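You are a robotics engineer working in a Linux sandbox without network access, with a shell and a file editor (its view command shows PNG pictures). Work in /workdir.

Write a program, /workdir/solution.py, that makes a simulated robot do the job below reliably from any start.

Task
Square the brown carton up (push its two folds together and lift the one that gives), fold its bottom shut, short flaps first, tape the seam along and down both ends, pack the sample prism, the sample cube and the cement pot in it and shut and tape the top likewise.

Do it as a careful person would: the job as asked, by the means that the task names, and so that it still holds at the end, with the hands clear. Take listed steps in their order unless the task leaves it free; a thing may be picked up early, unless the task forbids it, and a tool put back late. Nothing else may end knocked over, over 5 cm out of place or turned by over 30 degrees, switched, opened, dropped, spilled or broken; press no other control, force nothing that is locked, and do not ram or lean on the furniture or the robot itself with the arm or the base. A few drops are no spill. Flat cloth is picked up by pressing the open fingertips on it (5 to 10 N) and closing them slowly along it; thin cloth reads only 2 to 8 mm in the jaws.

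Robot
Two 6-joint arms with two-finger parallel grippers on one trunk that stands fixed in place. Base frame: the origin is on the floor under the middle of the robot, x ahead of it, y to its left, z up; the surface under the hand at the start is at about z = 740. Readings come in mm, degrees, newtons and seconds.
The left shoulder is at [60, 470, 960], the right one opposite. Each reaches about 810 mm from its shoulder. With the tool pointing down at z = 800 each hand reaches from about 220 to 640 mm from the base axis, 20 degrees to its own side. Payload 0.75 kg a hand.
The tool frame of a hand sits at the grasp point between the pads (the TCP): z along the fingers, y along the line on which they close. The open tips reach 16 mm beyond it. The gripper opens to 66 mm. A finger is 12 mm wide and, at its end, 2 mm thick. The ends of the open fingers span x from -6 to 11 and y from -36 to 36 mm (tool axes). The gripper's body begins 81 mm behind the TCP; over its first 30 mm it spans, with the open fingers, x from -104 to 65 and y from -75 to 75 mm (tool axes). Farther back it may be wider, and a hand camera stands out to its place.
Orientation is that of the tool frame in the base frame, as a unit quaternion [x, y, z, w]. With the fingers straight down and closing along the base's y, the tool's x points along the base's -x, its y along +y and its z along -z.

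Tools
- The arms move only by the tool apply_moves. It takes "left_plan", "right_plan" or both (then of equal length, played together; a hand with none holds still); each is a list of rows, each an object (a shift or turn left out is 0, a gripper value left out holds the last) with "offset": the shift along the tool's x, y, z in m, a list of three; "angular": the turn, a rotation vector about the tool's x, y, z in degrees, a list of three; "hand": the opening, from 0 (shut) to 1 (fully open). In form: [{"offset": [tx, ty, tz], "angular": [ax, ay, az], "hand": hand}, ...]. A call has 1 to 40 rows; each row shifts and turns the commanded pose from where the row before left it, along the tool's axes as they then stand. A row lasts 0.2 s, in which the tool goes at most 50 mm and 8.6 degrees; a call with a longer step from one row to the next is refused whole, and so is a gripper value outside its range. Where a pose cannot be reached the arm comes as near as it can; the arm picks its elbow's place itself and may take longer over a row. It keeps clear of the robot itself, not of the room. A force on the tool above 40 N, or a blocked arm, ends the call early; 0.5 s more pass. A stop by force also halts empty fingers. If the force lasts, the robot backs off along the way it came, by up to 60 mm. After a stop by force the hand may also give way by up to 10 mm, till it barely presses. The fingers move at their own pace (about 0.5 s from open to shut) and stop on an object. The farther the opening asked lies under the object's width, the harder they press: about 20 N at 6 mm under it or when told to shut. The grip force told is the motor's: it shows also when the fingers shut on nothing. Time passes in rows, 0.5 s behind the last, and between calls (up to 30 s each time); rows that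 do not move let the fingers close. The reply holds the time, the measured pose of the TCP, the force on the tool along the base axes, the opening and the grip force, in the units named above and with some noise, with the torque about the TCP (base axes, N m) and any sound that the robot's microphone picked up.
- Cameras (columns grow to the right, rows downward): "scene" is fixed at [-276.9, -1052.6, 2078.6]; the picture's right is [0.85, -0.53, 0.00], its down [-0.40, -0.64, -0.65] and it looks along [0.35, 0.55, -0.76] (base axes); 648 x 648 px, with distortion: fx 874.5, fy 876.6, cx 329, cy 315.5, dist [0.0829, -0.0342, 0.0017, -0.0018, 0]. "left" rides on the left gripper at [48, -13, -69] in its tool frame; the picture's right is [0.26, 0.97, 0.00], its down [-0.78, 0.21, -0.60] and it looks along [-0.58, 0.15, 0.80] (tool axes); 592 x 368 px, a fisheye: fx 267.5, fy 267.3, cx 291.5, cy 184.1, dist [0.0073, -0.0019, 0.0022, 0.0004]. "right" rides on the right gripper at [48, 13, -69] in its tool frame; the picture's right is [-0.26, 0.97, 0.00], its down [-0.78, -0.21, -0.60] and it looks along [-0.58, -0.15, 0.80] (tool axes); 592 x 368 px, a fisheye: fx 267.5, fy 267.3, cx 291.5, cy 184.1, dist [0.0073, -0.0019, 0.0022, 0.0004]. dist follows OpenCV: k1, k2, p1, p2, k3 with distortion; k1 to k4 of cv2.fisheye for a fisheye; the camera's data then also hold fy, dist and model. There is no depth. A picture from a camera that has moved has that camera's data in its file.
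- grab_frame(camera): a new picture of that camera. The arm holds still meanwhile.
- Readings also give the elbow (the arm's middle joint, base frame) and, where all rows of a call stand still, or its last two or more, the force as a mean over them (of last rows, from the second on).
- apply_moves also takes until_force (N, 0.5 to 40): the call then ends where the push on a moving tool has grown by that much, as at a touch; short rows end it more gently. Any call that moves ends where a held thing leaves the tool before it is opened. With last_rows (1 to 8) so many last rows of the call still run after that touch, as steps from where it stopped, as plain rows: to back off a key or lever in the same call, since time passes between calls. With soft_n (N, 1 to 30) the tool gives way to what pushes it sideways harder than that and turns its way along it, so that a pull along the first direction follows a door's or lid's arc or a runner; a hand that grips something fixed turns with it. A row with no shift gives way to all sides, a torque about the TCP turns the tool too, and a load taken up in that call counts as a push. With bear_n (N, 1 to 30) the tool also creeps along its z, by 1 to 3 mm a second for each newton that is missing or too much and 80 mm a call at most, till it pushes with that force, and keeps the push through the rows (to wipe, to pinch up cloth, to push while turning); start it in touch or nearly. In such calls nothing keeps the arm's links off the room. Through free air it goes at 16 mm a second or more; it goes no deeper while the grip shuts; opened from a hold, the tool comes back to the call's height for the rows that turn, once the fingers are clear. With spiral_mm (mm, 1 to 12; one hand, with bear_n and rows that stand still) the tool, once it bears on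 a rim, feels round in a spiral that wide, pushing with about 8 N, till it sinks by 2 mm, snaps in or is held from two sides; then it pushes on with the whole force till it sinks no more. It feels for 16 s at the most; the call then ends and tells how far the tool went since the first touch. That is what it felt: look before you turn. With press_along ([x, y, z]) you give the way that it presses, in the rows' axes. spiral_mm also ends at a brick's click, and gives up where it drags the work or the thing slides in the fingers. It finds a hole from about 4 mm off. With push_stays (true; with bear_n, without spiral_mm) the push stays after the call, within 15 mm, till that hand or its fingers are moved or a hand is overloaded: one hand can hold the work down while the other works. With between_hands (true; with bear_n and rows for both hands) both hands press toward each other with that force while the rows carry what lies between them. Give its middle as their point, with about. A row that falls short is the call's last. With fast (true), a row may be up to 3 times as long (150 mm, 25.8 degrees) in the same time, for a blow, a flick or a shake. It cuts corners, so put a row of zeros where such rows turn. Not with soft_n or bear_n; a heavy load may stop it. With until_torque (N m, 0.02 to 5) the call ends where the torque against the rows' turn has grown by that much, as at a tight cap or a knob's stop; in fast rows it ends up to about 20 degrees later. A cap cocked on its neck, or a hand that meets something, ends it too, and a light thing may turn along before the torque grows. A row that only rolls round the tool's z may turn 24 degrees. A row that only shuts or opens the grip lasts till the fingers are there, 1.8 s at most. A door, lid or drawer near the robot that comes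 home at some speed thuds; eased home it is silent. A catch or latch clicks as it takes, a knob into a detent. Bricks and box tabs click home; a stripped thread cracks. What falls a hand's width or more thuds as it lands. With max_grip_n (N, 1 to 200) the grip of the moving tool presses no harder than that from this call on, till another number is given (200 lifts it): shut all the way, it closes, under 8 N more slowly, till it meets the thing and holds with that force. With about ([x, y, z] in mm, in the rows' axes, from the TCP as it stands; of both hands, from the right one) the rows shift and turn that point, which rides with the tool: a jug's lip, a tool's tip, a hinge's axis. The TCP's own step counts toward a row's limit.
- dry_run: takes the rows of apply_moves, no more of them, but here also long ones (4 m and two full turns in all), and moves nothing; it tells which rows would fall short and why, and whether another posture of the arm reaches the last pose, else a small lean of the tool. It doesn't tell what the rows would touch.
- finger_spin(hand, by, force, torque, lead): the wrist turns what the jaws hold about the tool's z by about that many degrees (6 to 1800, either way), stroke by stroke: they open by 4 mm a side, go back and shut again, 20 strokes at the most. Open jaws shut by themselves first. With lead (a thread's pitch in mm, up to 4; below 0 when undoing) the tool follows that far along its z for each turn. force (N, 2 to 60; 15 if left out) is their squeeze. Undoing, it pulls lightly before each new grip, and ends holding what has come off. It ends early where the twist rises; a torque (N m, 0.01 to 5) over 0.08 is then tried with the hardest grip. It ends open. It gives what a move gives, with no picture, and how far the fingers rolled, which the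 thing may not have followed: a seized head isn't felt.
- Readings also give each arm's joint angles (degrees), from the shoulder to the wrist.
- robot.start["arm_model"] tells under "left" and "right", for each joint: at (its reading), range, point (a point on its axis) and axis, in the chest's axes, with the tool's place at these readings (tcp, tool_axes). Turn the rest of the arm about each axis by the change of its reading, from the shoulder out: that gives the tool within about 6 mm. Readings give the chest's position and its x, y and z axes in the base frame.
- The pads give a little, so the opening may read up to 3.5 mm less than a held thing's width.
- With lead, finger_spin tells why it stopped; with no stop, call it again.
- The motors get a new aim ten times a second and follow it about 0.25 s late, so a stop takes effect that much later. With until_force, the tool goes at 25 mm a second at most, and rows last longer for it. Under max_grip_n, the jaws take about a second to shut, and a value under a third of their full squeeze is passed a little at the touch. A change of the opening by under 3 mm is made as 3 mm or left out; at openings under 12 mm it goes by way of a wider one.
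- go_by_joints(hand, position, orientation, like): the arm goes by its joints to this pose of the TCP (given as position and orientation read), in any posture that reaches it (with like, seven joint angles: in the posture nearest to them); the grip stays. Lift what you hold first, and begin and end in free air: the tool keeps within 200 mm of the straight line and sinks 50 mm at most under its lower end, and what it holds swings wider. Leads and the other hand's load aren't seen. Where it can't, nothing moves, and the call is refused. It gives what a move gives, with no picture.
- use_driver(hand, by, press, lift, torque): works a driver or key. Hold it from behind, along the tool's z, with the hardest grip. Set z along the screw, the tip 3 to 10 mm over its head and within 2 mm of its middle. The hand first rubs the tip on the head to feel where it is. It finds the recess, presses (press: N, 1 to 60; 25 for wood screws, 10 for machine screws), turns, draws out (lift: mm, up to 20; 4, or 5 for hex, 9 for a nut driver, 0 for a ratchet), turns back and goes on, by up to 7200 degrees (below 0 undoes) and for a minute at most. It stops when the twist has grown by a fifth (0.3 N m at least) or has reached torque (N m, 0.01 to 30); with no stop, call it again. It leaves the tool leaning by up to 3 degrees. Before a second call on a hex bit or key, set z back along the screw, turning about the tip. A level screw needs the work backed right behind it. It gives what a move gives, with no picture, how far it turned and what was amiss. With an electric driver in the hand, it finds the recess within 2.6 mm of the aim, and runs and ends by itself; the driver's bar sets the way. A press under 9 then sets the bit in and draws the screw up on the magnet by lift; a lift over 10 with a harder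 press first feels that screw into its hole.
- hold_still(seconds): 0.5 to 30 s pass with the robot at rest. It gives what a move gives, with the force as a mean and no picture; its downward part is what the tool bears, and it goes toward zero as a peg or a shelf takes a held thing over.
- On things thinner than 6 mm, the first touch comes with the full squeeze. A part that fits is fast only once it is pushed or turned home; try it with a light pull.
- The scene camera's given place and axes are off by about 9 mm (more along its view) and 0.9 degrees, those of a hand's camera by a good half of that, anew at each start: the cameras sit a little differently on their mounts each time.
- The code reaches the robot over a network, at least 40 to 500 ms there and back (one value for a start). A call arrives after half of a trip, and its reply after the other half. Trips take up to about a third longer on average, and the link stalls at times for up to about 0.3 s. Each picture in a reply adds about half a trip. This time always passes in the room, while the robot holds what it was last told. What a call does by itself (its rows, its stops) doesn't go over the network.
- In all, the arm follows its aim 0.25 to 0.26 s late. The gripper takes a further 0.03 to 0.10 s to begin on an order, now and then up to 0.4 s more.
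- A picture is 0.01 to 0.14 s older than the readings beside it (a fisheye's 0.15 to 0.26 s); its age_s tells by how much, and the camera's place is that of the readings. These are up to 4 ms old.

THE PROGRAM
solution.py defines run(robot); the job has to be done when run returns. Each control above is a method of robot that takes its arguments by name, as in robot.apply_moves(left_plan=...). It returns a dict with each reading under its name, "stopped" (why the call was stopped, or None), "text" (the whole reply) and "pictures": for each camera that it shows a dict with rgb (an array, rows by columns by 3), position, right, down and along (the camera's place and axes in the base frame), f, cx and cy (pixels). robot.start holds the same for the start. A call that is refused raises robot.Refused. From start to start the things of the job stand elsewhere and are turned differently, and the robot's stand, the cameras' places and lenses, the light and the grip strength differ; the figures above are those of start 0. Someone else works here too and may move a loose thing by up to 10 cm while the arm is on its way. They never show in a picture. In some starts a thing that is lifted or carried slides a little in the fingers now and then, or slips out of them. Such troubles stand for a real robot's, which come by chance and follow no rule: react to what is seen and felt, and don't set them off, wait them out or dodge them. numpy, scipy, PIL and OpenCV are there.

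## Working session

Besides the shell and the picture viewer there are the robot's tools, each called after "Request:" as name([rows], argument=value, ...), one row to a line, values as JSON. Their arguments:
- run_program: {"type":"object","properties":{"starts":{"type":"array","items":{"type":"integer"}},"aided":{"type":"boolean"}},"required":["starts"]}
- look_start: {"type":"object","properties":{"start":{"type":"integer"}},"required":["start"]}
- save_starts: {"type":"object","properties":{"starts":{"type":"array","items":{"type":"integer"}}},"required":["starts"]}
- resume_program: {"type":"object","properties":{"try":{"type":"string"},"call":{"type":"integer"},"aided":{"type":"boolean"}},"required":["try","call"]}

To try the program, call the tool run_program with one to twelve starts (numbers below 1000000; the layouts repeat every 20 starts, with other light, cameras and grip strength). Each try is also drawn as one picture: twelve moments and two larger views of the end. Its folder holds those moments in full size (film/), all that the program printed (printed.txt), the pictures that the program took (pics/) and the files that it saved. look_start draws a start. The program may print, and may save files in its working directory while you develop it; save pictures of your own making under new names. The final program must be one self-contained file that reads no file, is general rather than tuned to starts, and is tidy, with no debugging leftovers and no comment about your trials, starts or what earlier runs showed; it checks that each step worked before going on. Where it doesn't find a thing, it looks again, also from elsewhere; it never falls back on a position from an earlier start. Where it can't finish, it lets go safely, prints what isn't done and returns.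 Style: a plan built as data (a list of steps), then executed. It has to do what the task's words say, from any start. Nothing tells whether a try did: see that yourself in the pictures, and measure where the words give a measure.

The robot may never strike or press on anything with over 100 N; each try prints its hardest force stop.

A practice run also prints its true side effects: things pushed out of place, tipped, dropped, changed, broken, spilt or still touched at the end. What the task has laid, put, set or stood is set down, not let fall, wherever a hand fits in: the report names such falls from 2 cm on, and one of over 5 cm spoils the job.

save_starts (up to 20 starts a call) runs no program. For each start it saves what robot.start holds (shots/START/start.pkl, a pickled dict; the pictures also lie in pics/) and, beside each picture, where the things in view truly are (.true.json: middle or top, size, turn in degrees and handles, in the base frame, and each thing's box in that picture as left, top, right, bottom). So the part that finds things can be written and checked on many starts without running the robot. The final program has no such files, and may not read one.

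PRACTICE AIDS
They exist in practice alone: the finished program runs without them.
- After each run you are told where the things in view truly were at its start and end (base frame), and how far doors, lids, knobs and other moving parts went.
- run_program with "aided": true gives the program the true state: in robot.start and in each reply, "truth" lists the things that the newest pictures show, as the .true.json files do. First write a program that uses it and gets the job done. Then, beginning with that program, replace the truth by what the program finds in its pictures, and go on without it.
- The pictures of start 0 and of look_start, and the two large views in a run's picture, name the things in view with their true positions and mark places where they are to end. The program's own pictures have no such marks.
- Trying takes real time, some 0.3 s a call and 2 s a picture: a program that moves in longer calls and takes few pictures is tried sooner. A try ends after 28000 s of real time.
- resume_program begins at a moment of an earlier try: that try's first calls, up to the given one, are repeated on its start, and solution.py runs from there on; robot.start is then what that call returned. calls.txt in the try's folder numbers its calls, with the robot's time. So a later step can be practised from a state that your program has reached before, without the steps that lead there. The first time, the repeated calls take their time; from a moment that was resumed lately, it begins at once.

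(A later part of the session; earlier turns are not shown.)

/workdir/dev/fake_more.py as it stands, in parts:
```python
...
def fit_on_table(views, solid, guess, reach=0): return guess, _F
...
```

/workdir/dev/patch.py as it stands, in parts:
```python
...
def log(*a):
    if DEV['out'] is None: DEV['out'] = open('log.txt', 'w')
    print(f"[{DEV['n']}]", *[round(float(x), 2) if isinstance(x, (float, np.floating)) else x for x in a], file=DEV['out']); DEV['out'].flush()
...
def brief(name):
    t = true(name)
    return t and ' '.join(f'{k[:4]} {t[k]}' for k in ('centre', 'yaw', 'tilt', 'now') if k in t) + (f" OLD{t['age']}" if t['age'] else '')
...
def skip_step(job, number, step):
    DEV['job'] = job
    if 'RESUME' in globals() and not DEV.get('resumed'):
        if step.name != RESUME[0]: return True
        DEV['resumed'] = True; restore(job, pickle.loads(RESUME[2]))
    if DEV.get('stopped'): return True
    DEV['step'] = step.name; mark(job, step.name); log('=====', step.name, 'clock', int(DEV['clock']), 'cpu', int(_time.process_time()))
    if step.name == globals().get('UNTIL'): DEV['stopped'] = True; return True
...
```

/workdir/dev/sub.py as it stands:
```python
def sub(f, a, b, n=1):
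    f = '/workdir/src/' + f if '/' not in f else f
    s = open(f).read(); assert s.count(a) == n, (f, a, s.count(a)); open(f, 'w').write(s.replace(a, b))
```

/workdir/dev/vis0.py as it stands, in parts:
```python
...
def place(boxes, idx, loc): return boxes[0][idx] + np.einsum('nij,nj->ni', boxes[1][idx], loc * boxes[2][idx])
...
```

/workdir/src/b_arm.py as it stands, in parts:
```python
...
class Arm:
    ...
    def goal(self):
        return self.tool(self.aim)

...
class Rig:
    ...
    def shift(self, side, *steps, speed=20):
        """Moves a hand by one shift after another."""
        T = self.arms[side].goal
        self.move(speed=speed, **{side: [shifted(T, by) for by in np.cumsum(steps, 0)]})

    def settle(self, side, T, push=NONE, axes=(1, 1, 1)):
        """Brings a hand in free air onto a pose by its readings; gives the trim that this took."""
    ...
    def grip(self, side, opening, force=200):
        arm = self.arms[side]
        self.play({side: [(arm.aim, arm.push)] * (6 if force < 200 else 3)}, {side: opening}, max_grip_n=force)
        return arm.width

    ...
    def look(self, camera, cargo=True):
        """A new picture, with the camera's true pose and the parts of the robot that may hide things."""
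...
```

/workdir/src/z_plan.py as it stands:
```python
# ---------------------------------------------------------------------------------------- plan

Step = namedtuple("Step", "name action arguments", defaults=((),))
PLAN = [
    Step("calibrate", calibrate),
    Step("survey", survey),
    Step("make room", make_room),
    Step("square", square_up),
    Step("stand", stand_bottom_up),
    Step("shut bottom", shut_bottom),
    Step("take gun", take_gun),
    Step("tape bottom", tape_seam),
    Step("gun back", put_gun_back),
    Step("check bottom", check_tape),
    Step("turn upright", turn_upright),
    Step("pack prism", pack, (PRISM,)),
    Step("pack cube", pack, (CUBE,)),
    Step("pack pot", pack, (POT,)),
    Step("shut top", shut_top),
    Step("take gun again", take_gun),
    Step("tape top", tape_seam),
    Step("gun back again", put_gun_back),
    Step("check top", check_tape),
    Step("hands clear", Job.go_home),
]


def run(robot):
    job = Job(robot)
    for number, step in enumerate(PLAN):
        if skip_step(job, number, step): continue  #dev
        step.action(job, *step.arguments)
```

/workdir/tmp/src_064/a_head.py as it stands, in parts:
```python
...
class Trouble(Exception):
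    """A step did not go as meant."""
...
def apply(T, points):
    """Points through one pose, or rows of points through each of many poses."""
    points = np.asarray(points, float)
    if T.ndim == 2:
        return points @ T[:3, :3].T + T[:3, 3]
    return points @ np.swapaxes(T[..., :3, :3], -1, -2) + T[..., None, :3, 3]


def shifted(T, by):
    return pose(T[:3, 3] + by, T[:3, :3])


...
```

```bash
cd /workdir; cat src/e_job.py src/f_goods.py
```

```text
# ------------------------------------------------------------------------------ what is known

GOODS_PLANE = TopView((190, 760), (-200, 440), 3)
# Where the cameras look for the goods and for the gun, and from above where.
GOODS_OUTLOOKS = (((320, 20), (300, 50)), ((310, 230), (290, 240)), ((530, 240), (480, 260)),
                  ((560, 50), (470, 120)), ((430, 140), (390, 170)))
GUN_OUTLOOKS = (((450, -560), (400, -500)), ((450, -620), (400, -700)))


class Job(Rig):
    """The rig with what is known of the things."""

    def __init__(self, robot):
        super().__init__(robot)
        self.left, self.right = self.arms.values()
        self.unknown = {}                               # regions in which things may stand unseen
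        self.edges = None                               # the table's least x and greatest y
        self.carton = None
        self.places = {}                                # of the goods on the table
        self.packed = {}                                # of the goods in the carton, in its base's frame
        self.gun = self.gun_home = None                 # where the gun lies, and where it lay at first
        self.holds = {}                                 # of held things, in the tool frame
        self.seat = None                                # the held gun's pose there when it bears no load

    def obstacles(self):
        boxes = {**super().obstacles(), **self.unknown}
        boxes.update({good.name: good.solid.bounds(self.places[good.name]) for good in GOODS if good.name in self.places})
        if self.carton:
            boxes["carton"] = self.carton.bounds
        if self.gun is not None:
            boxes["gun"] = GUN.bounds(self.gun)
        return boxes

    def spot(self, stance):
        """The base pose at which both arms can work on the carton in a stance."""
        x = np.clip(self.edges[0] + 85, 332, 345)
        if stance == "lying":
            gun, half = GUN.bounds(self.gun_home)
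            return level(x, np.clip(gun[1, 3] + np.abs(gun[1, :3]) @ half + 355, -140, -70), TABLE, -90)
        return level(x, -130, TABLE, -90) if stance == "bottom up" else level(x - 3, -80, TABLE, -90)

    def tour(self, side, outlooks, attempt):
        """Pictures of the table from above; each further attempt looks from other places."""
        aside = 70 * min(attempt, 1) * heading(100 + 130 * attempt)
        views = [self.look("scene")]
        for target, wish in outlooks:
            try:
                views.append(self.look_at(side, vec(*target, TABLE), vec(*wish, 1065) + aside))
            except Trouble:
                continue
        return views

    def find_goods(self, goods):
        for good in goods:
            self.places.pop(good.name, None)
        self.unknown["low"] = (pose((500, 0, TABLE)), vec(500, 900, 60))
        for attempt in range(3):
            views = self.tour("left", GOODS_OUTLOOKS, attempt)
            self.edges = self.edges or find_table_edges(views)
            for good in goods:
                others = [(other, self.places[other.name]) for other in GOODS if other.name in self.places]
                if good.name not in self.places and (place := find_good(views, good, GOODS_PLANE, others)) is not None:
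                    self.places[good.name] = place
                    truth_place(good.name, place)  #dev
            missing = [good.name for good in goods if good.name not in self.places]
            if not missing:
                del self.unknown["low"]
                return
        raise Trouble(f"the {' and the '.join(missing)} cannot be found")

    def find_gun(self):
        for attempt in range(3):
            place = find_gun(self.tour("right", GUN_OUTLOOKS, attempt))
            if place is not None:
                self.gun = place
                truth_place('blue tape gun', place)  #dev
                return
        raise Trouble("the tape gun cannot be found")

    def measure_carton(self, *hands, guesses=None):
        """Measures the carton with the scene camera and the cameras of hands, as they stand; gives the pictures."""
        views = [self.look(camera) for camera in ("scene",) + hands]
        best, share = None, 0.58
        for reach, guess in itertools.product((18, 130), guesses or [self.carton]):
            carton, found = guess.fitted(views, reach)
            truth_carton(carton, found, reach, hands)  #dev
            if found.share > share and found.count > 25:
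                best, share = carton, found.share + 0.02
            if share > 0.8:
                break
        if best is None:
            raise Trouble("the carton is not to be seen as expected")
        self.carton = best
        return views

    def look_round_carton(self, sides=SIDES, guesses=None):
        """Measures the carton from well above its ends."""
        centre = (guesses or [self.carton])[0].frame[:3, 3]
        for attempt in range(2):
            for side in sides:
                self.face(side, centre, centre + (60 * attempt, -(230 - 70 * attempt) * SIGN[side], 300))
            try:
                return self.measure_carton(*sides, guesses=guesses)
            except Trouble:
                if attempt:
                    raise

    def approach(self, poses, opening=0, wrist_up=False):
        """Takes hands to poses(carton), and measures the carton from there until it stays as expected."""
        for _ in range(3):
            before, targets = self.carton.frame, poses(self.carton)
            for side, T in targets.items():
                if opening is not None and abs(self.arms[side].width / 66 - opening) > 0.1:
                    self.grip(side, opening)
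                self.travel(side, T, wrist_up)
            try:
                self.measure_carton(*targets)
            except Trouble:
                self.look_round_carton(tuple(targets))
                continue
            distance, angle = gap(before, self.carton.frame)
            if distance < 15 and angle < 6:
                return
        raise Trouble("the carton does not stay in its place")


def calibrate(job):
    """Finds the flat carton, and by many looks at it the errors of arms and cameras."""
    job.unknown["beyond"] = (pose((650, 0, 870)), vec(200, 900, 140))
    for side, arm in job.arms.items():
        job.swing(side, np.maximum(arm.q - (0, 12, 0, 0, 0, 0), LIMITS[:, 0] + 5))
    job.go_home()
    views = [job.look("scene")]
    for side in SIDES:
        views.append(job.look_at(side, vec(380, -180 - 60 * SIGN[side], TABLE), vec(300, -180 - 150 * SIGN[side], 1180)))
        job.go_home(side)
    sheet = find_sheet(views[:1] * 2 + views)
    far = apply(sheet, grid((-120, 290), (142,), (0,)))[:, 0].max()
    job.unknown = {"beyond": (pose((far + 300, -250, 870)), vec(300, 350, 140)), "low": (pose((500, 0, TABLE)), vec(500, 900, 60))}
    calibration = Calibration(job, sheet)
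    for view in views:
        calibration.add(calibration.update(view))
    for side in SIDES:
        sights = 0
        for q in itertools.islice(calibration.postures(side), 18):
            try:
                job.travel(side, q)
            except Trouble:
                continue
            sights += calibration.add(job.look(side))
            if sights == 10:
                break
        job.go_home(side)
        if sights < 6:
            raise Trouble(f"the {side} camera has too few sights of the carton")
    calibration.add(job.look("scene"))
    agreement = calibration.agreement()
    log('agreement', agreement.min(), agreement.mean(), len(agreement), 'errors', job.left.errors, job.right.errors, calibration.x[36:])  #dev
    if min(agreement[0], agreement[-1], np.percentile(agreement, 15)) < 0.7:
        raise Trouble("the sights of the carton disagree")
    job.carton = Carton(calibration.sheet)
    truth_carton(job.carton)  #dev


def survey(job):
    job.find_goods(GOODS)
    job.go_home("left")
    job.find_gun()
    job.gun_home = job.gun
    job.go_home("right")


# --------------------------------------------------------------------------------------- goods

LIFT_REACH = {PRISM.name: 520, CUBE.name: 610, POT.name: 630}   # from the left shoulder
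PAD_POINT = vec(2, 0, 0)


def reach_of(place):
    return norm(place[..., :2, 3] - shoulder("left")[:2])


def footprint(good, place):
    """Points round a good's foot, for one pose or many."""
    a, b = good.half[:2]
    if good is POT:
        return apply(place, [a * heading(angle) for angle in range(0, 360, 30)])
    return apply(place, [(u, v, 0) for u in np.linspace(-a, a, int(a / 12) + 1) for v in (-b, 0, b)])


def room_from(boxes, points):
    """How far each set of points stays from all the boxes."""
    return np.min([box_distance(*box, points).min(-1) for box in boxes] + [np.full(points.shape[:-2], 1e3)], 0)


def other_things(job, good):
    return [box for name, box in job.obstacles().items() if name in ("carton", "gun", *job.places) and name != good.name]


def pull_of(good, place):
    """The shift that brings a good near enough to be lifted."""
    excess = reach_of(place) - LIFT_REACH[good.name]
    return unit((shoulder("left") - place[:3, 3]) * (1, 1, 0)) * (excess + 20) * (excess > 0)


def lane_of(good, place):
    """Boxes that cover a good's way as it is pulled in."""
    return [good.solid.bounds(shifted(place, t * pull_of(good, place))) for t in np.linspace(0, 1, 8)]


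def working_room(job):
    """Boxes on the table that the carton and the hands at its ends will need."""
    x = job.spot("upright")[0, 3]
    boxes = [(pose((x, 100, TABLE)), vec(62, 125, 50)), (pose((x, -200, TABLE)), vec(190, 285, 50))]
    return boxes + [Carton(base).bounds for base in sheet_path(job)]


def free_spot(job, good, avoid):
    """The nearest place at which a good can be set down and taken again, outside boxes to avoid if there is any."""
    place = job.places[good.name]
    turns = range(-90, 90, 15) if good is PRISM else (0,)
    x = grid(range(220, 660, 10), range(60, 400, 10), turns)
    bearing = atand(x[:, 1] - shoulder("left")[1], x[:, 0] - shoulder("left")[0])
    spots = pose(x * (1, 1, 0) + TABLE * Z, spin(2, bearing + x[:, 2]))
    spots = spots[(reach_of(spots) > 290) & (reach_of(spots) < LIFT_REACH[good.name] - 12)]
    points = footprint(good, spots)
    edge = np.minimum(points[..., 0].min(1) - max(job.edges[0], PLATFORM_FRONT + 40), job.edges[1] - points[..., 1].max(1))
    shortfall = 30 * np.maximum(0, 32 - room_from(other_things(job, good), points)) + 30 * np.maximum(0, 18 - edge)
    for weight, boxes in avoid:
        shortfall += weight * np.clip(14 - room_from(boxes, points), 0, 60)
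    return spots[np.argmin(shortfall + 0.1 * norm(spots[:, :3, 3] - place[:3, 3]))]


def grasps_of(job, good, lean):
    """Poses in which the left hand can take a good, the best first."""
    place, arm, rated = job.places[good.name], job.left, []
    outward = unit((place[:3, 3] - shoulder("left")) * (1, 1, 0))
    for turn in range(0, 360, {PRISM.name: 180, CUBE.name: 90, POT.name: 30}[good.name]):
        toward, top = heading(yaw_of(place) + turn), place[:3, 3] + (2 * good.half[2] - 4) * Z
        try:
            T = arm.within_reach(lambda angle: pointing(top, toward, 90 - angle, at=PAD_POINT), lean)
        except Trouble:
            continue
        q = arm.joints(T)
        if easy(q) and toward @ outward > -0.35:
            room = job.clearance("left", q, ignore=(good.name, "table", "beyond"))
            rated.append((min(room, 12) + 4 * toward @ outward + 60 * -T[2, 2], T))
    if not rated:
        raise Trouble(f"the {good.name} is out of reach")
    return max(rated, key=lambda r: r[0])[1]


def look_again(job, good, reach=14):
    """Measures a good with the left camera as it stands, or else searches for it; gives how far off it was."""
    before = job.places[good.name]
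    place, found = fit_on_table([job.look("left")], good.solid, before, reach)
    truth_place(good.name, place, found)  #dev
    if found.share > 0.5 and found.count >= 14:
        job.places[good.name] = place
        return gap(before, place)[0]
    job.find_goods([good])
    return np.inf


def hover_over(job, good, target):
    """Takes the left hand over target(), a pose that depends on the good's place, till the good is seen to stay."""
    for _ in range(4):
        job.travel("left", shifted(target(), -65 * target()[:3, 2]))
        if look_again(job, good) < 10:
            return target()
    raise Trouble(f"the {good.name} does not stay in its place")


def pull_in(job, good):
    """Draws a good that is too far out to be lifted toward the arm, with the fingertips on its top."""
    def on_top(part=0.0, above=0.0):
        place = job.places[good.name]
        pull = pull_of(good, place)
        outward = unit((place[:3, 3] - shoulder("left")) * (1, 1, 0))
        point = place[:3, 3] + (2 * good.half[2] + above) * Z + 5 * outward + part * pull
        return job.left.within_reach(lambda lean: pointing(point, outward, 88 - lean))

    job.grip("left", 0)
    hover_over(job, good, on_top)
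    pull = pull_of(good, job.places[good.name])
    trim = job.settle("left", on_top(0, 8), axes=(1, 1, 0))
    job.move(speed=8, left=(shifted(on_top(), trim), -8 * Z))
    job.move(speed=8, left=[(shifted(on_top(part), trim), 3.5 * unit(pull) - 8 * Z) for part in np.linspace(0, 1, 6)])
    job.move(speed=8, left=[on_top(1), on_top(1, 70)])
    job.places[good.name] = shifted(job.places[good.name], pull)
    look_again(job, good, 28)


def take(job, good, lean=0):
    """Lifts a good with the left hand."""
    arm = job.left
    job.grip("left", 1)
    T = hover_over(job, good, lambda: grasps_of(job, good, lean))
    if reach_of(job.places[good.name]) > LIFT_REACH[good.name] + 15:
        raise Trouble(f"the {good.name} lies too far out to be lifted")
    trim = job.settle("left", shifted(T, -26 * T[:3, 2]))
    job.look("left")  #dev
    job.settle("left", shifted(T, trim))
    job.look("left")  #dev
    job.grip("left", 0)
    if abs(job.grip("left", 0) - 2 * good.half[1] + 2) > 5:
        raise Trouble(f"the hand has missed the {good.name}")
    hold = inv(arm.tool()) @ job.places.pop(good.name)
    job.holds["left"] = (good.name, hold)
    centres = apply(hold, [(u, 0, good.half[2]) for u in span(good.half[0] - good.half[1], 30)])
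    arm.load, arm.cargo = (good.weight, centres.mean(0)), np.column_stack([centres, [1.3 * good.half[1]] * len(centres)])
    job.shift("left", 80 * Z, speed=12)
    truth_hold(job, good)  #dev


def release(job, T):
    """Lowers the left hand to T, where what it holds stands, and lets go gently."""
    arm = job.left
    trim = job.settle("left", shifted(T, 14 * Z))
    job.move(speed=4, left=shifted(T, trim - 2 * Z))
    arm.load = (0.0, NONE)
    job.move(rest=2, left=shifted(T, trim - 2 * Z))
    for opening in np.linspace(arm.width / 66 + 0.1, 1, 3):
        job.grip("left", min(opening, 1))
    arm.cargo = np.zeros((0, 4))


def set_aside(job, good, avoid):
    """Carries a good to a free place on the table."""
    spot = free_spot(job, good, avoid)
    log('  aside', good.name, spot[:2, 3], yaw_of(spot))  #dev
    take(job, good)
    hold = job.holds["left"][1]
    targets = [spot @ pose(NONE, spin(2, turn)) @ inv(hold) for turn in range(0, 360, 180 if good is PRISM else 90)]
    outward = unit((spot[:3, 3] - shoulder("left")) * (1, 1, 0))
    T = min(targets, key=lambda T: T[:3, 0] @ outward)
    T = job.left.within_reach(lambda lean: turned(T, np.cross(outward, Z), lean, spot[:3, 3]))
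    job.travel("left", shifted(T, 80 * Z))
    release(job, T)
    del job.holds["left"]
    job.places[good.name] = level(*(T @ hold)[:2, 3], TABLE, yaw_of(T @ hold))
    job.shift("left", -70 * T[:3, 2])
    look_again(job, good)


def arrange(job, goods, needed):
    """Brings goods within lifting reach, and all goods out of the needed boxes."""
    for _ in range(12):
        lying = [good for good in GOODS if good.name in job.places]
        far = [good for good in lying if pull_of(good, job.places[good.name]).any()]
        lanes = {good.name: lane_of(good, job.places[good.name]) for good in far}

        def within(boxes, good, margin):
            return room_from(boxes, footprint(good, job.places[good.name])) < margin

        def lanes_but(good):
            return [box for name, lane in lanes.items() if name != good.name for box in lane]

        wanted = [good for good in far if good.name in [g.name for g in goods] or within(needed, good, 0)]
        free = [good for good in far if not any(within(lanes[good.name], other, 8) for other in lying if other is not good)]
        near = [good for good in lying if good.name not in lanes]
        blocking = [good for good in near if wanted and within(lanes_but(good), good, 8)]
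        in_the_way = [good for good in near if within(needed, good, 0)]
        if wanted and free:
            pull_in(job, free[0])
        elif blocking or in_the_way:
            good = max(blocking or in_the_way, key=lambda g: g.half[0])
            set_aside(job, good, [(10, lanes_but(good)), (2, needed)])
        elif wanted:
            pull_in(job, min(wanted, key=lambda g: reach_of(job.places[g.name])))
        else:
            return
    raise Trouble("the goods cannot be brought out of the way")


def make_room(job):
    job.find_goods([good for good in GOODS if good.name not in job.places]) if len(job.places) < len(GOODS) else None
    arrange(job, GOODS, working_room(job))
    job.go_home("left")


# Where each good goes: along and across the carton, and the hand's lean along and across it.
BERTHS = {PRISM.name: (-28, 44.5, 0, 24), CUBE.name: (18, -6, 10, 0), POT.name: (-44, -4, 0, 0)}
FLOOR = TABLE + 2 * BOARD


def pack(job, good):
    """Sets a good down in the carton; the prism by the far wall, which takes a hand that leans."""
    along, across, lean, tilt = BERTHS[good.name]

    def inside(above, part=1.0):
        base, hold = job.carton.base, job.holds["left"][1]

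        def hand(angle):
            T = turned(pointing(NONE, base[:3, 0], 90 - angle), base[:3, 0], tilt, NONE)
            lowest = footprint(good, T @ hold)[:, 2].min()
            middle = apply(T @ hold, good.half[2] * Z)
            return shifted(T, (apply(base, (along, across * part, 0)) - middle) * (1, 1, 0) + (FLOOR + above - lowest) * Z)

        return job.left.within_reach(hand, lean)

    arrange(job, [good], [])
    take(job, good, lean)
    T = job.left.goal
    job.travel("left", shifted(T, (1010 - T[2, 3]) * Z + unit(shoulder("left") - T[:3, 3]) * (1, 1, 0) * max(0, reach_of(T) - 490)))
    job.approach(lambda _: {"left": inside(225, 0.65)}, None)
    job.move(speed=15, left=[inside(160, 0.65), inside(105), inside(40)])
    T = inside(0)
    release(job, T)
    berth = T @ job.holds["left"][1]
    job.move(speed=12, left=[shifted(T, -38 * T[:3, 2]), inside(95, 0.8), inside(215, 0.65)])
    del job.holds["left"]
    berth = level(*apply(berth, good.half[2] * Z)[:2], FLOOR, yaw_of(berth))
    view = job.look_at("left", berth[:3, 3], apply(job.carton.base, (-30, -10, 290)))
    top = apply(berth, grid(span(0.6, 0.2), span(0.6, 0.2), (2,)) * good.half)
    uv = view.project(top[view.sees(top)])
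    shown = view.sample("red", uv) > 0.08 if good is POT else view.sample("brown", uv) < 0.075
    truth_place(good.name, berth); log('   shown', len(uv), np.mean(shown), np.median(view.sample("brown", uv)), np.median(view.sample("red", uv)))  #dev
    if shown.sum() < 0.6 * len(uv):
        raise Trouble(f"the {good.name} is not seen at its place in the carton")
    job.packed[good.name] = inv(job.carton.base) @ berth
```

```bash
cd /workdir; cat src/d_things.py
```

```text
# -------------------------------------------------------------------------------------- things

# The carton's frame sits in its middle: x toward the right wall, y toward the far wall, z along
# the tube. Walls and flaps are listed near, right, far, left.
HALF_LONG, HALF_WIDE, BOARD, FLAP = 120.0, 85.0, 3.5, 86.2
HINGES = vec(55.5, 52, 55.5, 52)
FLAT = 2.2                                              # the angle between the walls of the flat carton
SQUARE = 88.0                                           # that angle as shut flaps hold it
NEAR, RIGHT, FAR, LEFT = range(4)
OPEN, SHUT = np.zeros(4), np.full(4, 90.0)


def carton_shape(shear, upper=OPEN, lower=OPEN):
    wide = HALF_WIDE * heading(shear)
    corners = np.array([-HALF_LONG * X - wide, HALF_LONG * X - wide, HALF_LONG * X + wide, -HALF_LONG * X + wide])
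    sides = np.roll(corners, -1, 0) - corners
    inward = np.cross(Z, unit(sides))
    walls = pose(corners + sides / 2 - inward * BOARD / 2, np.stack([unit(sides), inward, np.tile(Z, (4, 1))], -1))
    frames, halves = [walls], [np.column_stack([norm(sides) / 2, [BOARD / 2] * 4, HINGES])]
    for end, angles in ((1, upper), (-1, lower)):
        frames.append(walls @ pose(end * HINGES[:, None] * Z, spin(0, -end * angles)) @ pose(end * FLAP / 2 * Z))
        halves.append(np.column_stack([norm(sides) / 2 - 2.5, [BOARD / 2] * 4, [FLAP / 2] * 4]))
    return Solid(np.vstack(frames), np.vstack(halves), ["brown"] * 12)


def nudged(T, x):
    """A level pose moved by x[0], x[1] on the table and turned by x[2] about its own origin."""
    return pose(T[:3, 3] + (x[0], x[1], 0), spin(2, x[2]) @ T[:3, :3])


def table_moves(T, reach, step, turn, turn_step):
    """Rigid moves of a thing at T over the table."""
    x = grid(span(reach, step), span(reach, step), span(turn, turn_step))
    return pose(T[:3, 3] + x * (1, 1, 0), spin(2, x[:, 2])) @ pose(-T[:3, 3])


class Carton(namedtuple("Carton", "base stance shear upper lower", defaults=("lying", FLAT, OPEN, OPEN))):
    """The carton: `base` is on the table under its middle or, as it lies, under its lowest wall's."""

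    @property
    def frame(self):
        if self.stance == "lying":
            return self.base @ pose((HALF_WIDE * cosd(self.shear), 0, BOARD + HALF_WIDE * sind(self.shear)), spin(0, 90))
        return self.base @ pose({"bottom up": 141.5, "upright": 58.0}[self.stance] * Z)

    @property
    def along(self):
        return self.base[:3, 0]

    @property
    def solid(self):
        return carton_shape(self.shear, self.upper, self.lower).at(self.frame)

    @property
    def bounds(self):
        return carton_shape(self.shear, self.upper, self.lower).bounds(self.frame)

    def varied(self, x):
        return self._replace(base=nudged(self.base, x), shear=self.shear + x[3], upper=self.upper + x[4:])

    def fitted(self, views, reach):
        """The carton as the pictures show it within `reach` of here, and the fit."""
        carton = self
        for far, turn in ((reach, 30), (18, 6))[reach <= 18:]:
            moves = table_moves(carton.frame, far, far / 9, turn, turn / 4)
            carton = carton._replace(base=sweep(views, carton.solid, moves, far / 9) @ carton.base)
        tube = self.shear != FLAT
        free = np.r_[1, 1, 1, tube and self.upper[NEAR] != 90 and self.lower[NEAR] != 90, tube & (self.upper != 90)]
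        found = fit(views, lambda x: carton.varied(x * free).solid, (8, 8, 4, 6, 3, 3, 3, 3))
        return carton.varied(found.x * free), found

    def flap_frame(self, flap, angle):
        """On an upper flap's hinge: x along it, z along the flap, y the way in which it folds."""
        return self.solid.frames[flap] @ pose(HINGES[flap] * Z, spin(0, -angle))

    def shows_raised(self, views, flap, gun):
        """Whether the pictures show brown where a flap that is taken for shut would stick out if it were not."""
        body = self.solid + GUN.at(gun)
        body.halves += 4
        for angle in range(5, 80, 10):
            points, shares = apply(self.flap_frame(flap, angle), grid(span(110, 10), (0,), range(15, 85, 7))), []
            for view in views:
                eye = view.T[:3, 3]
                uv = view.project(points[view.sees(points) & np.isinf(body.cast(eye, unit(points - eye))[0])])
                if len(uv) > 7:
                    shares.append(np.mean((view.sample("brown", uv) > 0.075) & (view.sample("light", uv) > 0.15)))
            log('   raised?', flap, angle, np.round(shares, 2))  #dev
            if shares and min(shares) > 0.8:
                return True
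        return False


def find_sheet(views):
    """Roughly where the flat carton lies."""
    plane = TopView((0, 800), (-700, 400), 6)
    brown = plane.votes(views, "brown", TABLE + 5, 0.075)
    score, x, y, yaw = plane.peaks(range(-180, 0, 3), lambda yaw: plane.respond(
        brown, yaw, 300, lambda u, v: contrast(rectangle(u, v, 205, 142), rectangle(u, v, 235, 172))))[0]
    log('sheet score', score)  #dev
    if score < 0.25:
        raise Trouble("the flat carton is not to be seen")
    return level(x, y, TABLE, yaw) @ pose(-HALF_WIDE * X)


# A good's frame stands on the table under its middle; the hand closes along its y.
Good = namedtuple("Good", "name half weight solid")
PRISM = Good("sample prism", vec(80, 20, 20), 5.5, block((0, 0, 20), (80, 20, 20), "grey"))
CUBE = Good("sample cube", vec(25, 25, 25), 2.7, block((0, 0, 25), (25, 25, 25), "grey"))
POT = Good("cement pot", vec(27, 27, 23), 1.0, drum((0, 0, 43), 26.2, 2.9, "red") + drum((0, 0, 19), 25.5, 19, "", 4))
GOODS = (POT, PRISM, CUBE)

# The tape gun's frame is on the table under its middle as it lies, x from the handle to the roller.
ROLL, ROLLER, GUN_CENTRE = vec(34.5, 9.5, 32), vec(141, -52, 31), vec(15, -5, 22)
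HANDLE = vec(-89.5, -17, 30)
GUN = (drum(ROLL, 52, 24, "orange") + drum(ROLL + 14.5 * Z, 35.5, 10, "blue") + drum(ROLLER, 12, 25, "", 3)
       + block((106, -12.5, 32), (51, 0.3, 24), "orange", -61) + block((20, -6.5, 2.5), (60, 29.5, 1.5), "")
       + block(HANDLE, (63.5, 10.5, 11), "blue") + block(HANDLE, (63.5, 9, 14.5), "blue")
       + block(HANDLE, (63.5, 5.5, 16), "blue") + block((-33, -17, 12), (7, 10, 8), "blue"))
GUN_BALLS = np.array([(*ROLL, 58), (*ROLLER, 28), (100, -25, 30, 34), (-60, -17, 30, 20), (-100, -17, 30, 20),
                      (-138, -17, 30, 20)])


def fit_on_table(views, solid, guess, reach=0):
    """A solid's pose on the table near a guess, which may be off by `reach`; and the fit."""
    if reach:
        guess = sweep(views, solid.at(guess), table_moves(guess, reach, reach / 7, 10, 2.5), reach / 7) @ guess
    found = fit(views, lambda x: solid.at(nudged(guess, x)), (8, 8, 8), (7, 4, 3), 6)
    return nudged(guess, found.x), found


def good_candidates(views, good, plane):
    """Poses at which the pictures show something like a good's top."""
    top = TABLE + 2 * good.half[2]
    if good is POT:
        red = plane.votes(views, "red", top, 0.08)
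        found = plane.peaks([0], lambda yaw: plane.respond(
            red, yaw, 45, lambda u, v: contrast(np.hypot(u, v) < 25, np.hypot(u, v) < 42)), 2)
    else:
        grey = np.clip(plane.median(views, "grey", top), -0.1, 0.16)
        a, b = good.half[:2]

        def edge(normal, half, other):
            def weigh(u, v):
                depth, along = half - (u, v, -u, -v)[normal], (v, u)[normal % 2]
                strip = (np.abs(along) < other - 2) & (np.abs(depth) < 9)
                return contrast(strip & (depth > 2), strip & (depth < -2))
            return weigh

        def score_at(yaw):
            sides = [plane.respond(grey, yaw, a + 20, edge(k, *((a, b), (b, a))[k % 2])) for k in range(4)]
            return np.minimum(np.array(sides), 0.03).sum(0) + np.min(sides, 0)

        found = plane.peaks(range(0, 180 if a > b else 90, 5), score_at, 4)
    return [level(x, y, TABLE, yaw) for _, x, y, yaw in found]


def find_good(views, good, plane, others=()):
    """A good's pose on the table, or None; `others` are (good, pose) of those known to lie elsewhere."""
    best, place = 0.5, None
    for guess in good_candidates(views, good, plane):
        T, found = fit_on_table(views, good.solid, guess)
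        log('   candidate', good.name, T[:2, 3], yaw_of(T), found.count, found.share)  #dev
        apart = all(box_distance(P, other.half, T[:3, 3]) > good.half[1] - 6 for other, P in others)
        if apart and found.count >= 14 and found.share > best:
            best, place = found.share, T
    return place


def find_gun(views):
    """The pose of the lying tape gun, or None."""
    plane = TopView((100, 800), (-950, -100), 4)
    hub, tape = (plane.votes(views, name, TABLE + 54, limit) for name, limit in (("blue", 0.12), ("orange", 0.08)))
    handle = plane.votes(views, "blue", TABLE + 44, 0.12)
    roll = (plane.respond(hub, 0, 60, lambda u, v: contrast(np.hypot(u, v) < 33, np.hypot(u, v) < 54))
            + plane.respond(tape, 0, 60, lambda u, v: -contrast(np.hypot(u, v) < 37, np.hypot(u, v) < 52)))
    score, x, y, yaw = plane.peaks(range(0, 360, 4), lambda yaw: roll + plane.respond(
        handle, yaw, 200, lambda u, v: contrast(rectangle(u + 128, v + 26, 58, 10), rectangle(u + 128, v + 26, 58, 35))))[0]
    T, found = fit_on_table(views, GUN, level(x, y, TABLE, yaw) @ pose(-ROLL * (1, 1, 0)), 10)
    log('   gun', score, T[:2, 3], yaw_of(T), found.count, found.share)  #dev
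    return T if found.share > 0.5 and found.count > 30 else None


def find_table_edges(views):
    """The least x and the greatest y of the table top, where its colour ends."""
    plane = TopView((180, 640), (-120, 560), 4)
    warmth, light = (plane.median(views, name, TABLE) for name in ("brown", "grey"))
    across = np.median(warmth[plane.xs > 300], 0)
    fall = across[:-4] - across[4:]
    left = plane.ys[2:-2][np.argmax(fall * (plane.ys[2:-2] > 150))] if fall.max() > 0.012 else plane.ys[-1]
    strip = (plane.ys > 0) & (plane.ys < left - 20)
    change = np.median((np.abs(warmth[3:] - warmth[:-3]) * 3 + np.abs(light[3:] - light[:-3]))[:, strip], 1)
    edges = plane.xs[1:-2][(change > 0.06) & (plane.xs[1:-2] < 330)]
    log('   table', fall.max(), change.max())  #dev
    return (edges.max() if len(edges) else plane.xs[0]), left


class Calibration:
    """Finds the errors of arms and cameras, and the flat carton's pose, from sights of its outline."""

    def __init__(self, rig, sheet):
        self.rig, self.guess, self.sheet, self.sights = rig, sheet, sheet, []
        self.x = np.zeros(45)
        self.sigma = np.r_[ERROR_SPREAD, ERROR_SPREAD, 9, 9, 14, 1, 1, 1, 40, 40, 6]

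    def add(self, view):
        """Takes a picture in, if the carton's outline is found in it."""
        solid = Carton(self.sheet).solid
        eye = pose(view.T[:3, 3], view.T[:3, :3])
        reach = 9 if view.fisheye else 2.5
        turns = grid(span(reach, reach / 10), span(reach, reach / 10), span(6, 3))
        solid = solid.at(sweep([view], solid, eye @ pose(NONE, from_rotvec(turns)) @ inv(eye)))
        found = fit([view], lambda x: solid.at(eye @ small(x) @ inv(eye)), (15, 15, 15, 4, 4, 4), (14, 10, 6, 4, 3))
        if found.share < 0.7 or found.count < 40:
            return False
        m = found.matches[0]
        self.sights.append((view, apply(inv(self.sheet), Carton(self.sheet).solid.points(m.box, m.local)), m))
        for scale in (20, 4, 1):
            self.x = robust_fit(self.misses, self.x, self.sigma, scale, 2)
        self.install(self.x)
        return True

    def install(self, x):
        for arm, errors in zip(self.rig.arms.values(), (x[:18], x[18:36])):
            if not np.array_equal(errors, arm.errors):
                arm.set_errors(errors)
        self.rig.scene_shift, self.sheet = small(x[36:42]), nudged(self.guess, x[42:])

    def update(self, view):
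        """Gives a picture its camera's pose by the errors as now known."""
        arm = self.rig.arms.get(view.camera)
        view.T = arm.tool(view.q) @ arm.mount if arm else view.given @ self.rig.scene_shift
        return view

    def misses(self, x):
        self.install(x)
        return np.concatenate([((self.update(view).project(apply(self.sheet, points)) - m.uv) * m.normal).sum(1)
                               for view, points, m in self.sights])

    def agreement(self):
        """For each picture, the share of its edge points that are in accord with the rest."""
        close = np.abs(self.misses(self.x)) < 2
        ends = np.cumsum([len(points) for _, points, _ in self.sights])
        return np.array([part.mean() for part in np.split(close, ends[:-1])])

    def postures(self, side):
        """Joint angles from which a hand sees the carton, each as unlike the earlier ones as can be."""
        middle = apply(self.sheet, (HALF_WIDE + 50 * SIGN[side], 0, 0))
        places = middle + grid(span(210, 70), span(280, 70), (200, 270, 340))
        places = places[(norm(places - middle) < 400) & (norm(places - middle) > 240)]
        q, _ = self.rig.viewpoints(side, middle, places, room=45)
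        q = q[(np.abs(q[:, 3]) < 115) & (np.abs(q[:, 5]) < 150)]
        weights = vec(2, 2, 1.5, 1, 1, 0.6)
        novelty = norm((q - HOME) * weights)
        chosen = q[np.argmin(novelty)]
        while True:
            yield chosen
            novelty = np.minimum(novelty, norm((q - chosen) * weights))
            chosen = q[np.argmax(novelty)]
```

```bash
cd /workdir; cat src/g_carton.py
```

```text
# -------------------------------------------------------------------------------------- carton

def sheet_path(job):
    """Base poses through which the flat carton can slide to its spot, well clear of the gun."""
    start, goal = job.carton.base, job.spot("lying")
    middle = pose(HALF_WIDE * X)
    A, B = start @ middle, goal @ middle
    rim = [(u, v, 0) for u in np.linspace(-120, 290, 15) for v in (-142, -70, 0, 70, 142)]
    rated = []
    for left, early in itertools.product((0, 30, 60), (0, 0.5, 1)):
        via = pose(A[:3, 3] + (0.5 + early / 2) * (B[:3, 3] - A[:3, 3]) + left * Y, blend(A, B, 0.5 - early / 2)[:3, :3])
        path = [blend(P, Q, t) @ inv(middle) for P, Q in ((A, via), (via, B)) for t in (0.25, 0.5, 0.75, 1)]
        room = room_from([GUN.bounds(job.gun)], apply(np.array(path), rim)).min()
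        rated.append((min(room, 15) - 0.03 * left - early, [start] + path))
    return max(rated, key=lambda r: r[0])[1]


def slide_grips(job, path):
    """For each hand that can follow, its poses with the fingertips on the flat carton along a path."""
    grips = {}
    for side, offsets in (("left", (-85, -45, 0)), ("right", (250, 210, 170))):
        arm, rated = job.arms[side], []
        for u, v, down in itertools.product(offsets, (0, -35, 35), (88, 75, 62, 52, 43)):
            points = apply(np.array(path), [(u, v, 10)])[:, 0]
            toward = unit((points.mean(0) - shoulder(side)) * (1, 1, 0))
            poses = np.array([pointing(point, toward, down) for point in points])
            q = arm.joints(poses)
            if max(map(arm.stretch, poses)) < REACH and easy(q).all() and points[:, 0].min() > job.edges[0] + 12:
                room = job.clearance(side, q, ignore=("carton", "table", "beyond")).min()
                rated.append((min(room, 15) + 0.2 * down - 0.03 * abs(u - offsets[0]) - 0.03 * abs(v), poses))
        if rated:
            grips[side] = max(rated, key=lambda r: r[0])[1]
    if not grips:
        raise Trouble("the flat carton is out of reach")
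    return grips


def slide_into_place(job):
    """Slides the flat carton to where both hands can work on it."""
    for _ in range(6):
        off = job.carton.base[:3, 3] - job.spot("lying")[:3, 3]
        if -5 < off[0] < 10 and abs(off[1]) < 12 and gap(job.carton.base, job.spot("lying"))[1] < 2.5:
            return
        job.approach(lambda _: {side: shifted(poses[0], 70 * Z) for side, poses in slide_grips(job, sheet_path(job)).items()})
        path = sheet_path(job)
        grips = slide_grips(job, path)
        job.move(**{side: [shifted(poses[0], 8 * Z)] for side, poses in grips.items()})
        job.move(speed=8, **{side: (poses[0], -7 * Z) for side, poses in grips.items()})
        job.move(speed=10, turn=3, **{side: [(B, 3.3 * unit(B[:3, 3] - A[:3, 3]) - 7 * Z) for A, B in zip(poses, poses[1:])]
                                      for side, poses in grips.items()})
        job.move(speed=10, **{side: [(poses[-1], -3 * Z), shifted(poses[-1], 5 * Z), shifted(poses[-1], 90 * Z)]
                              for side, poses in grips.items()})
        job.carton = job.carton._replace(base=path[-1])
        job.measure_carton(*grips)
    raise Trouble("the flat carton does not come to its place")


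SQUEEZE_HEIGHTS = (10.2, 9, 11.5, 8, 12.5)              # of the fingertip that is to lift the right fold
# The right wall's angle and the squeeze between the folds, in stages after each of which the lift is checked.
RAISING = (((5, 15), (10, 14), (15, 12), (20, 10)), ((30, 8), (40, 6)), ((50, 5), (60, 4), (70, 3), (78, 3)))


def at_left_fold(carton, u, z):
    return pointing(apply(carton.base, (u, 0, z)), carton.along, 50, roll=-90)


def at_right_fold(carton, u, z, down=70):
    return pointing(apply(carton.base, (u, 0, z)), -carton.along, down, roll=90)


def on_arc(angle, radius=170):
    """Where the right fold is, along and above the base, with the right wall raised by an angle."""
    return 122 + radius * cosd(angle), 4.5 + radius * sind(angle)


def raise_fold(job, height):
    """Pushes the two folds together and lifts the right one; tells whether it came up."""
    carton = job.carton
    along, stop = carton.along, at_left_fold(carton, -122, 0)
    job.move(left=at_left_fold(carton, -146, 14), right=at_right_fold(carton, 312, 22))
    job.settle("left", at_left_fold(carton, -134, 3))
    trim = job.settle("right", at_right_fold(carton, 299, height), axes=(0, 0, 1))
    pusher = shifted(at_right_fold(carton, 292, height), trim)
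    job.move(speed=8, rest=2, left=(at_left_fold(carton, -122, 1), 2 * along), right=(pusher, -2 * along))
    job.move(speed=8, left=(stop, 2 * along - 6 * Z))
    job.move(speed=8, rest=3, left=(stop, 15 * along - 6 * Z), right=(pusher, -15 * along))
    log('  squeeze', height, apply(inv(carton.base), job.left.tip), apply(inv(carton.base), job.right.tip))  #dev
    for stage in RAISING:
        left, right = [], []
        for angle, force in stage:
            u, z = on_arc(angle)
            line = unit((u + 120) * along + (z - 4) * Z)
            left.append((stop, force * (line @ along) * along - 6 * Z))
            right.append((at_right_fold(carton, u, z, 70 - angle / 10), -force * line))
        job.move(speed=8, left=left, right=right)
        miss = norm(job.right.tip - job.left.tip) - norm(apply(right[-1][0], FINGERTIP) - apply(stop, FINGERTIP))
        log('  raised', angle, 'miss', miss, apply(inv(carton.base), job.left.tip), apply(inv(carton.base), job.right.tip), true('right wall')['now'])  #dev
        if not -12 < miss < 10:
            job.move(speed=8, left=at_left_fold(carton, -126, 4), right=at_right_fold(carton, u + 40, z, 70 - angle / 10))
            return False
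    return True


def square_up(job):
    """Opens the flat carton to a tube, and bends its walls on beyond square so that they stay there."""
    for height in SQUEEZE_HEIGHTS:
        slide_into_place(job)
        job.approach(lambda carton: {"left": at_left_fold(carton, -150, 90), "right": at_right_fold(carton, 315, 100)})
        if raise_fold(job, height):
            break
        job.move(**{side: shifted(arm.goal, 100 * Z) for side, arm in job.arms.items()})
        job.measure_carton(*SIDES)
    else:
        raise Trouble("the right fold does not come up")
    carton = job.carton

    def leading(angle, radius=170):
        return at_right_fold(carton, *on_arc(angle, radius), 62 + (angle - 90) / 5)

    job.move(speed=8, right=(leading(88), -carton.along - 6 * Z))
    job.move(speed=20, left=[at_left_fold(carton, u, z) for u, z in ((-140, 20), (-160, 100), (-260, 230))])
    job.move(speed=8, rest=3, right=[(leading(angle), -carton.along - 3 * Z) for angle in (100, 110, 120, 128, 135)])
    job.move(speed=8, right=[(leading(angle, 172), -Z) for angle in range(125, 60, -10)])
    job.shift("right", 70 * Z + 30 * carton.along)
    job.carton = carton._replace(shear=78)
    job.look_round_carton()
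    if abs(job.carton.shear - 90) > 25:
        raise Trouble("the carton has not stayed open")


def pinch(place, along, roll, down, spread=0, force=0):
    """Both hands' poses and pushes with the fingertips on the short walls, to either side of a place."""
    return {side: (pointing(place + sign * (124 + spread) * along, -sign * along, down, roll * sign), -sign * force * along)
            for side, sign in SIGN.items()}


def turn_between_hands(job, point, rolls, down, opening, pivot, goal):
    """Lifts the carton by a point on its short walls, turns it away from the robot and sets it down as `goal`."""
    def hands(*stops):
        legs = [pinch(place, along, roll, down, spread, force) for place, along, roll, spread, force in stops]
        return {side: [leg[side] for leg in legs] for side in SIDES}

    def waiting(carton):
        poses = pinch(apply(carton.frame, point) + 130 * Z, carton.along, rolls[0], down, 55)
        return {side: T for side, (T, _) in poses.items()}

    job.approach(waiting, opening, wrist_up=True)
    start, along, force = apply(job.carton.frame, point), job.carton.along, 9.5
    job.move(**hands((start, along, rolls[0], 40, 0)))
    job.measure_carton(*SIDES)
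    start, along = apply(job.carton.frame, point), job.carton.along
    job.move(speed=6, rest=2, **hands((start, along, rolls[0], 12, 0), (start, along, rolls[0], 0, 0), (start, along, rolls[0], 0, force)))
    log('  pinched', job.left.tip - start, job.right.tip - start)  #dev
    turn = goal.base[:3, :3] @ spin(0, rolls[0] - rolls[1]) @ job.carton.base[:3, :3].T
    end = goal.frame[:3, 3] + turn @ (start - job.carton.frame[:3, 3]) * (1, 0, 1)
    pivot = vec(pivot[0], (start[1] + end[1]) / 2, pivot[1])
    job.carton = None
    rolling = [(pivot, goal.along, roll, 0, force) for roll in np.linspace(*rolls, 4)]
    job.move(speed=14, **hands((start + 35 * Z, along, rolls[0], 0, force), *rolling, (end + 28 * Z, goal.along, rolls[1], 0, force)))
    log('  turned', job.left.tip - end, job.right.tip - end)  #dev
    job.move(speed=5, rest=2, **hands((end - 4 * Z, goal.along, rolls[1], 0, force)))
    job.move(speed=6, **hands((end - 4 * Z, goal.along, rolls[1], 0, 0), (end, goal.along, rolls[1], 25, 0)))
    job.move(**hands((end + 190 * Z, goal.along, rolls[1], 50, 0)))
    job.carton = goal
    job.look_round_carton()


def stand_bottom_up(job):
    point = vec(28 * cosd(job.carton.shear) / sind(job.carton.shear), 28, 0)
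    turn_between_hands(job, point, (-90, 0), 0, 1, (350, 942), Carton(job.spot("bottom up"), "bottom up", 86))


def turn_upright(job):
    goal = Carton(job.spot("upright"), "upright", 180 - SQUARE, OPEN, SHUT)
    turn_between_hands(job, -38 * Z, (-85, 95), 5, 0, (352, 915), goal)


TOP, SEAM_FORCE = 57.3, 13.0                            # the shut flaps' height over the middle; what holds them
CREASE_ANGLES, CREASE_MOMENTS = (0, 12, 30, 60, 90, 160), vec(0, 200, 330, 420, 450, 500)    # N mm, of a long flap
# How a fingertip leads a flap: where on it, and with what heading (from the carton's x), dip and roll of the hand.
Stroke = namedtuple("Stroke", "flap offset radius bearing dips roll")
FOLD_LEFT = Stroke(LEFT, 0, 60, 0, (35, 58, 69, 85), 0)
FOLD_RIGHT = Stroke(RIGHT, 0, 60, 180, (35, 58, 69, 85), 0)
HOLD_LEFT = Stroke(LEFT, 42, 40, 0, (33, 33, 33, 33), 0)
FOLD_NEAR = Stroke(NEAR, 10, 66, 70, (33, 45, 45, 45), 90)
FOLD_FAR = Stroke(FAR, -10, 56, 210, (50, 50, 50, 50), 0)
EASE_FAR = FOLD_FAR._replace(offset=0, radius=74)       # takes less force, for a carton that is not pushed back


def on_flap(job, side, stroke, angle, force=0.0, away=0.0, above=0.0):
    """The pose that has a fingertip on a flap at an angle, and a push that folds the flap on."""
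    flap = job.carton.flap_frame(stroke.flap, angle)
    point = apply(flap, (stroke.offset, -3.3 - away, stroke.radius)) + above * Z
    bearing, dip = yaw_of(job.carton.base) + stroke.bearing, np.interp(angle, (0, 90, 130, 160), stroke.dips)
    T = job.arms[side].within_reach(lambda turn: pointing(point, heading(bearing - turn), dip, stroke.roll))
    return T, force * flap[:3, 1]


def come_to_flaps(job, **strokes):
    """Brings shut fingertips to just outside standing flaps."""
    job.approach(lambda _: {side: on_flap(job, side, stroke, 0, away=55, above=45)[0] for side, stroke in strokes.items()})
    job.move(**{side: [on_flap(job, side, stroke, 0, away=away)[0] for away in (40, 14)] for side, stroke in strokes.items()})


def fold(job, angles, **strokes):
    """Leads flaps through angles; each hand pushes as much more or less as it takes to keep up."""
    extra = dict.fromkeys(strokes, 0.0)
    for angle in angles:
        for _ in range(4):
            aims = {side: on_flap(job, side, stroke, angle, 1) for side, stroke in strokes.items()}
            forces = {side: np.interp(angle, CREASE_ANGLES, CREASE_MOMENTS) * (0.7 if stroke.flap % 2 else 1) / stroke.radius
                      for side, stroke in strokes.items()}
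            job.move(speed=9, **{side: (T, max(forces[side] + extra[side], 0) * normal) for side, (T, normal) in aims.items()})
            lags = {side: (apply(T, FINGERTIP) - job.arms[side].tip) @ normal for side, (T, normal) in aims.items()}
            log('  fold', angle, *[f"{s[0]} lag {lags[s]:.1f} f {forces[s] + extra[s]:.1f} e {job.arms[s].tip - apply(aims[s][0], FINGERTIP)}" for s in aims], *flaps('top' if job.carton.stance == 'upright' else 'bottom'), brief('brown carton'))  #dev
            for side, (_, normal) in aims.items():
                extra[side] = np.clip(extra[side] + 0.6 * lags[side] / (job.arms[side].compliance(normal) + 0.7), -3, 4.5)
            if max(lags.values()) > 14:
                raise Trouble(f"a flap does not fold to {angle} degrees")
            if max(lags.values()) < 4.5:
                break


def let_spring_back(job, **strokes):
    job.move(speed=12, **{side: [on_flap(job, side, stroke, angle)[0] for angle in (130, 110, 90, 70, 50)]
                          for side, stroke in strokes.items()})
    job.move(**{side: on_flap(job, side, stroke, 0, away=50, above=70)[0] for side, stroke in strokes.items()})


def set_flaps(job, angle, *flaps):
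    upper = job.carton.upper.copy()
    upper[list(flaps)] = angle
    job.carton = job.carton._replace(upper=upper)


def hold_seam(job):
    """Slides the left fingertips from the near flap onto the seam, so that they hold both long flaps alone."""
    across, ahead, nudge = FOLD_NEAR._replace(radius=92.5), job.carton.frame[:3, 1], 0.7
    job.move(speed=6, right=on_flap(job, "right", FOLD_FAR, 90, 11))
    job.move(speed=5, left=on_flap(job, "left", FOLD_NEAR, 84, 5))
    for angle, force in ((85, 4), (90, SEAM_FORCE)):
        T, push = on_flap(job, "left", across, angle, force)
        for _ in range(5):
            job.move(speed=5, left=(T, push + nudge * ahead))
            log('  crossing', nudge, apply(inv(job.carton.frame), job.left.tip))  #dev
            short = (apply(T, FINGERTIP) - job.left.tip) @ ahead
            if -5 < short < 3:
                break
            nudge += np.clip(0.15 * short, -1, 1)
    job.move(speed=8, right=on_flap(job, "right", FOLD_FAR, 65)[0])
    job.shift("right", 70 * Z + 80 * job.carton.along)
    set_flaps(job, 90, NEAR, FAR)
    job.carton = job.carton._replace(shear=SQUARE if job.carton.stance == "bottom up" else 180 - SQUARE)
    job.grip("right", 1)
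    views = job.look_round_carton(("right",))
    tip = apply(inv(job.carton.frame), job.left.tip)
    log('  held', tip)  #dev
    if tip[2] > TOP + 7 or any(job.carton.shows_raised(views, flap, job.gun) for flap in (NEAR, FAR)):
        raise Trouble("the long flaps are not held shut")


SHORT_ANGLES, LONG_ANGLES = (0, 15, 30, 45, 60, 75, 90), (0, 8, 16, 24, 32, 42, 54, 66, 78, 88)
OVER_ANGLES = (105, 120, 135, 146, 152, 152)


def shut_bottom(job):
    """The empty carton slides easily, so opposite flaps are folded together; the short ones far in, so that they stay."""
    come_to_flaps(job, left=FOLD_LEFT, right=FOLD_RIGHT)
    fold(job, SHORT_ANGLES + OVER_ANGLES, left=FOLD_LEFT, right=FOLD_RIGHT)
    let_spring_back(job, left=FOLD_LEFT, right=FOLD_RIGHT)
    set_flaps(job, 90, LEFT, RIGHT)
    come_to_flaps(job, left=FOLD_NEAR, right=FOLD_FAR)
    fold(job, LONG_ANGLES, left=FOLD_NEAR, right=FOLD_FAR)
    hold_seam(job)


def shut_top(job):
    """The goods leave room to fold only the right short flap far in; the left one is held till the far flap lies on it."""
    come_to_flaps(job, left=HOLD_LEFT, right=FOLD_RIGHT)
    fold(job, SHORT_ANGLES, left=HOLD_LEFT, right=FOLD_RIGHT)
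    job.move(speed=5, left=on_flap(job, "left", HOLD_LEFT, 92, 8))
    fold(job, OVER_ANGLES, right=FOLD_RIGHT)
    let_spring_back(job, right=FOLD_RIGHT)
    set_flaps(job, 90, LEFT, RIGHT)
    come_to_flaps(job, right=EASE_FAR)
    job.move(speed=5, left=(job.left.goal, 2 * job.carton.frame[:3, 1] - 12 * Z))
    fold(job, LONG_ANGLES, right=EASE_FAR)
    job.move(speed=5, right=[on_flap(job, "right", FOLD_FAR, 88, 7), on_flap(job, "right", FOLD_FAR, 90, 11)])
    job.move(speed=5, left=(job.left.goal, -3 * Z))
    job.shift("left", 15 * Z, 115 * Z - 60 * job.carton.along, speed=15)
    set_flaps(job, 90, FAR)
    come_to_flaps(job, left=FOLD_NEAR)
    fold(job, LONG_ANGLES, left=FOLD_NEAR)
    hold_seam(job)
```

```bash
cd /workdir; cat > /tmp/e.py <<'EOF'
import sys; sys.path.insert(0, 'dev'); from sub import sub
sub('src/f_goods.py', '''    job.look("left")  #dev
    job.settle("left", shifted(T, trim))
    job.look("left")  #dev
    job.grip("left", 0)
    if abs(job.grip("left", 0) - 2 * good.half[1] + 2) > 5:
        raise Trouble(f"the hand has missed the {good.name}")
''', '''    truth_near(job, good, 'above')  #dev
    job.settle("left", shifted(T, trim))
    truth_near(job, good, 'round')  #dev
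    job.grip("left", 0)
    truth_near(job, good, 'shut')  #dev
    if abs(job.grip("left", 0) - 2 * good.half[1] + 2) > 5:
        raise Trouble(f"the hand has missed the {good.name}")
''')
sub('src/z_plan.py', '''def run(robot):
    job = Job(robot)
    for number, step in enumerate(PLAN):
        if skip_step(job, number, step): continue  #dev
        step.action(job, *step.arguments)''', '''def back_off(job, side):
    """Draws a hand back from whatever it is at."""
    if side not in job.holds:
        job.grip(side, 1)
    job.shift(side, -70 * job.arms[side].goal[:3, 2])


def run(robot):
    job = Job(robot)
    for number, step in enumerate(PLAN):
        if skip_step(job, number, step): continue  #dev
        try:
            step.action(job, *step.arguments)
        except Trouble as trouble:
            log('TROUBLE', trouble)  #dev
            if not step.name.startswith("pack"):
                raise
            back_off(job, "left")
            step.action(job, *step.arguments)
''')
EOF
cat dev/sub.py; python3 /tmp/e.py; cat >> dev/patch.py <<'EOF'
def truth_near(job, good, what):
    v = job.look('left'); place, found = fit_on_table([v], good.solid, job.places[good.name], 14)
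    log('  near', what, good.name, found.count, round(found.share, 2), 'off', apply(inv(job.places[good.name]), place[:3, 3])[:2], '| true', brief(good.name))
EOF
dev/build from 75:11 "pack prism"
```

```text
def sub(f, a, b, n=1):
    f = '/workdir/src/' + f if '/' not in f else f
    s = open(f).read(); assert s.count(a) == n, (f, a, s.count(a)); open(f, 'w').write(s.replace(a, b))
runs/075_start11 call 538 pack prism
```

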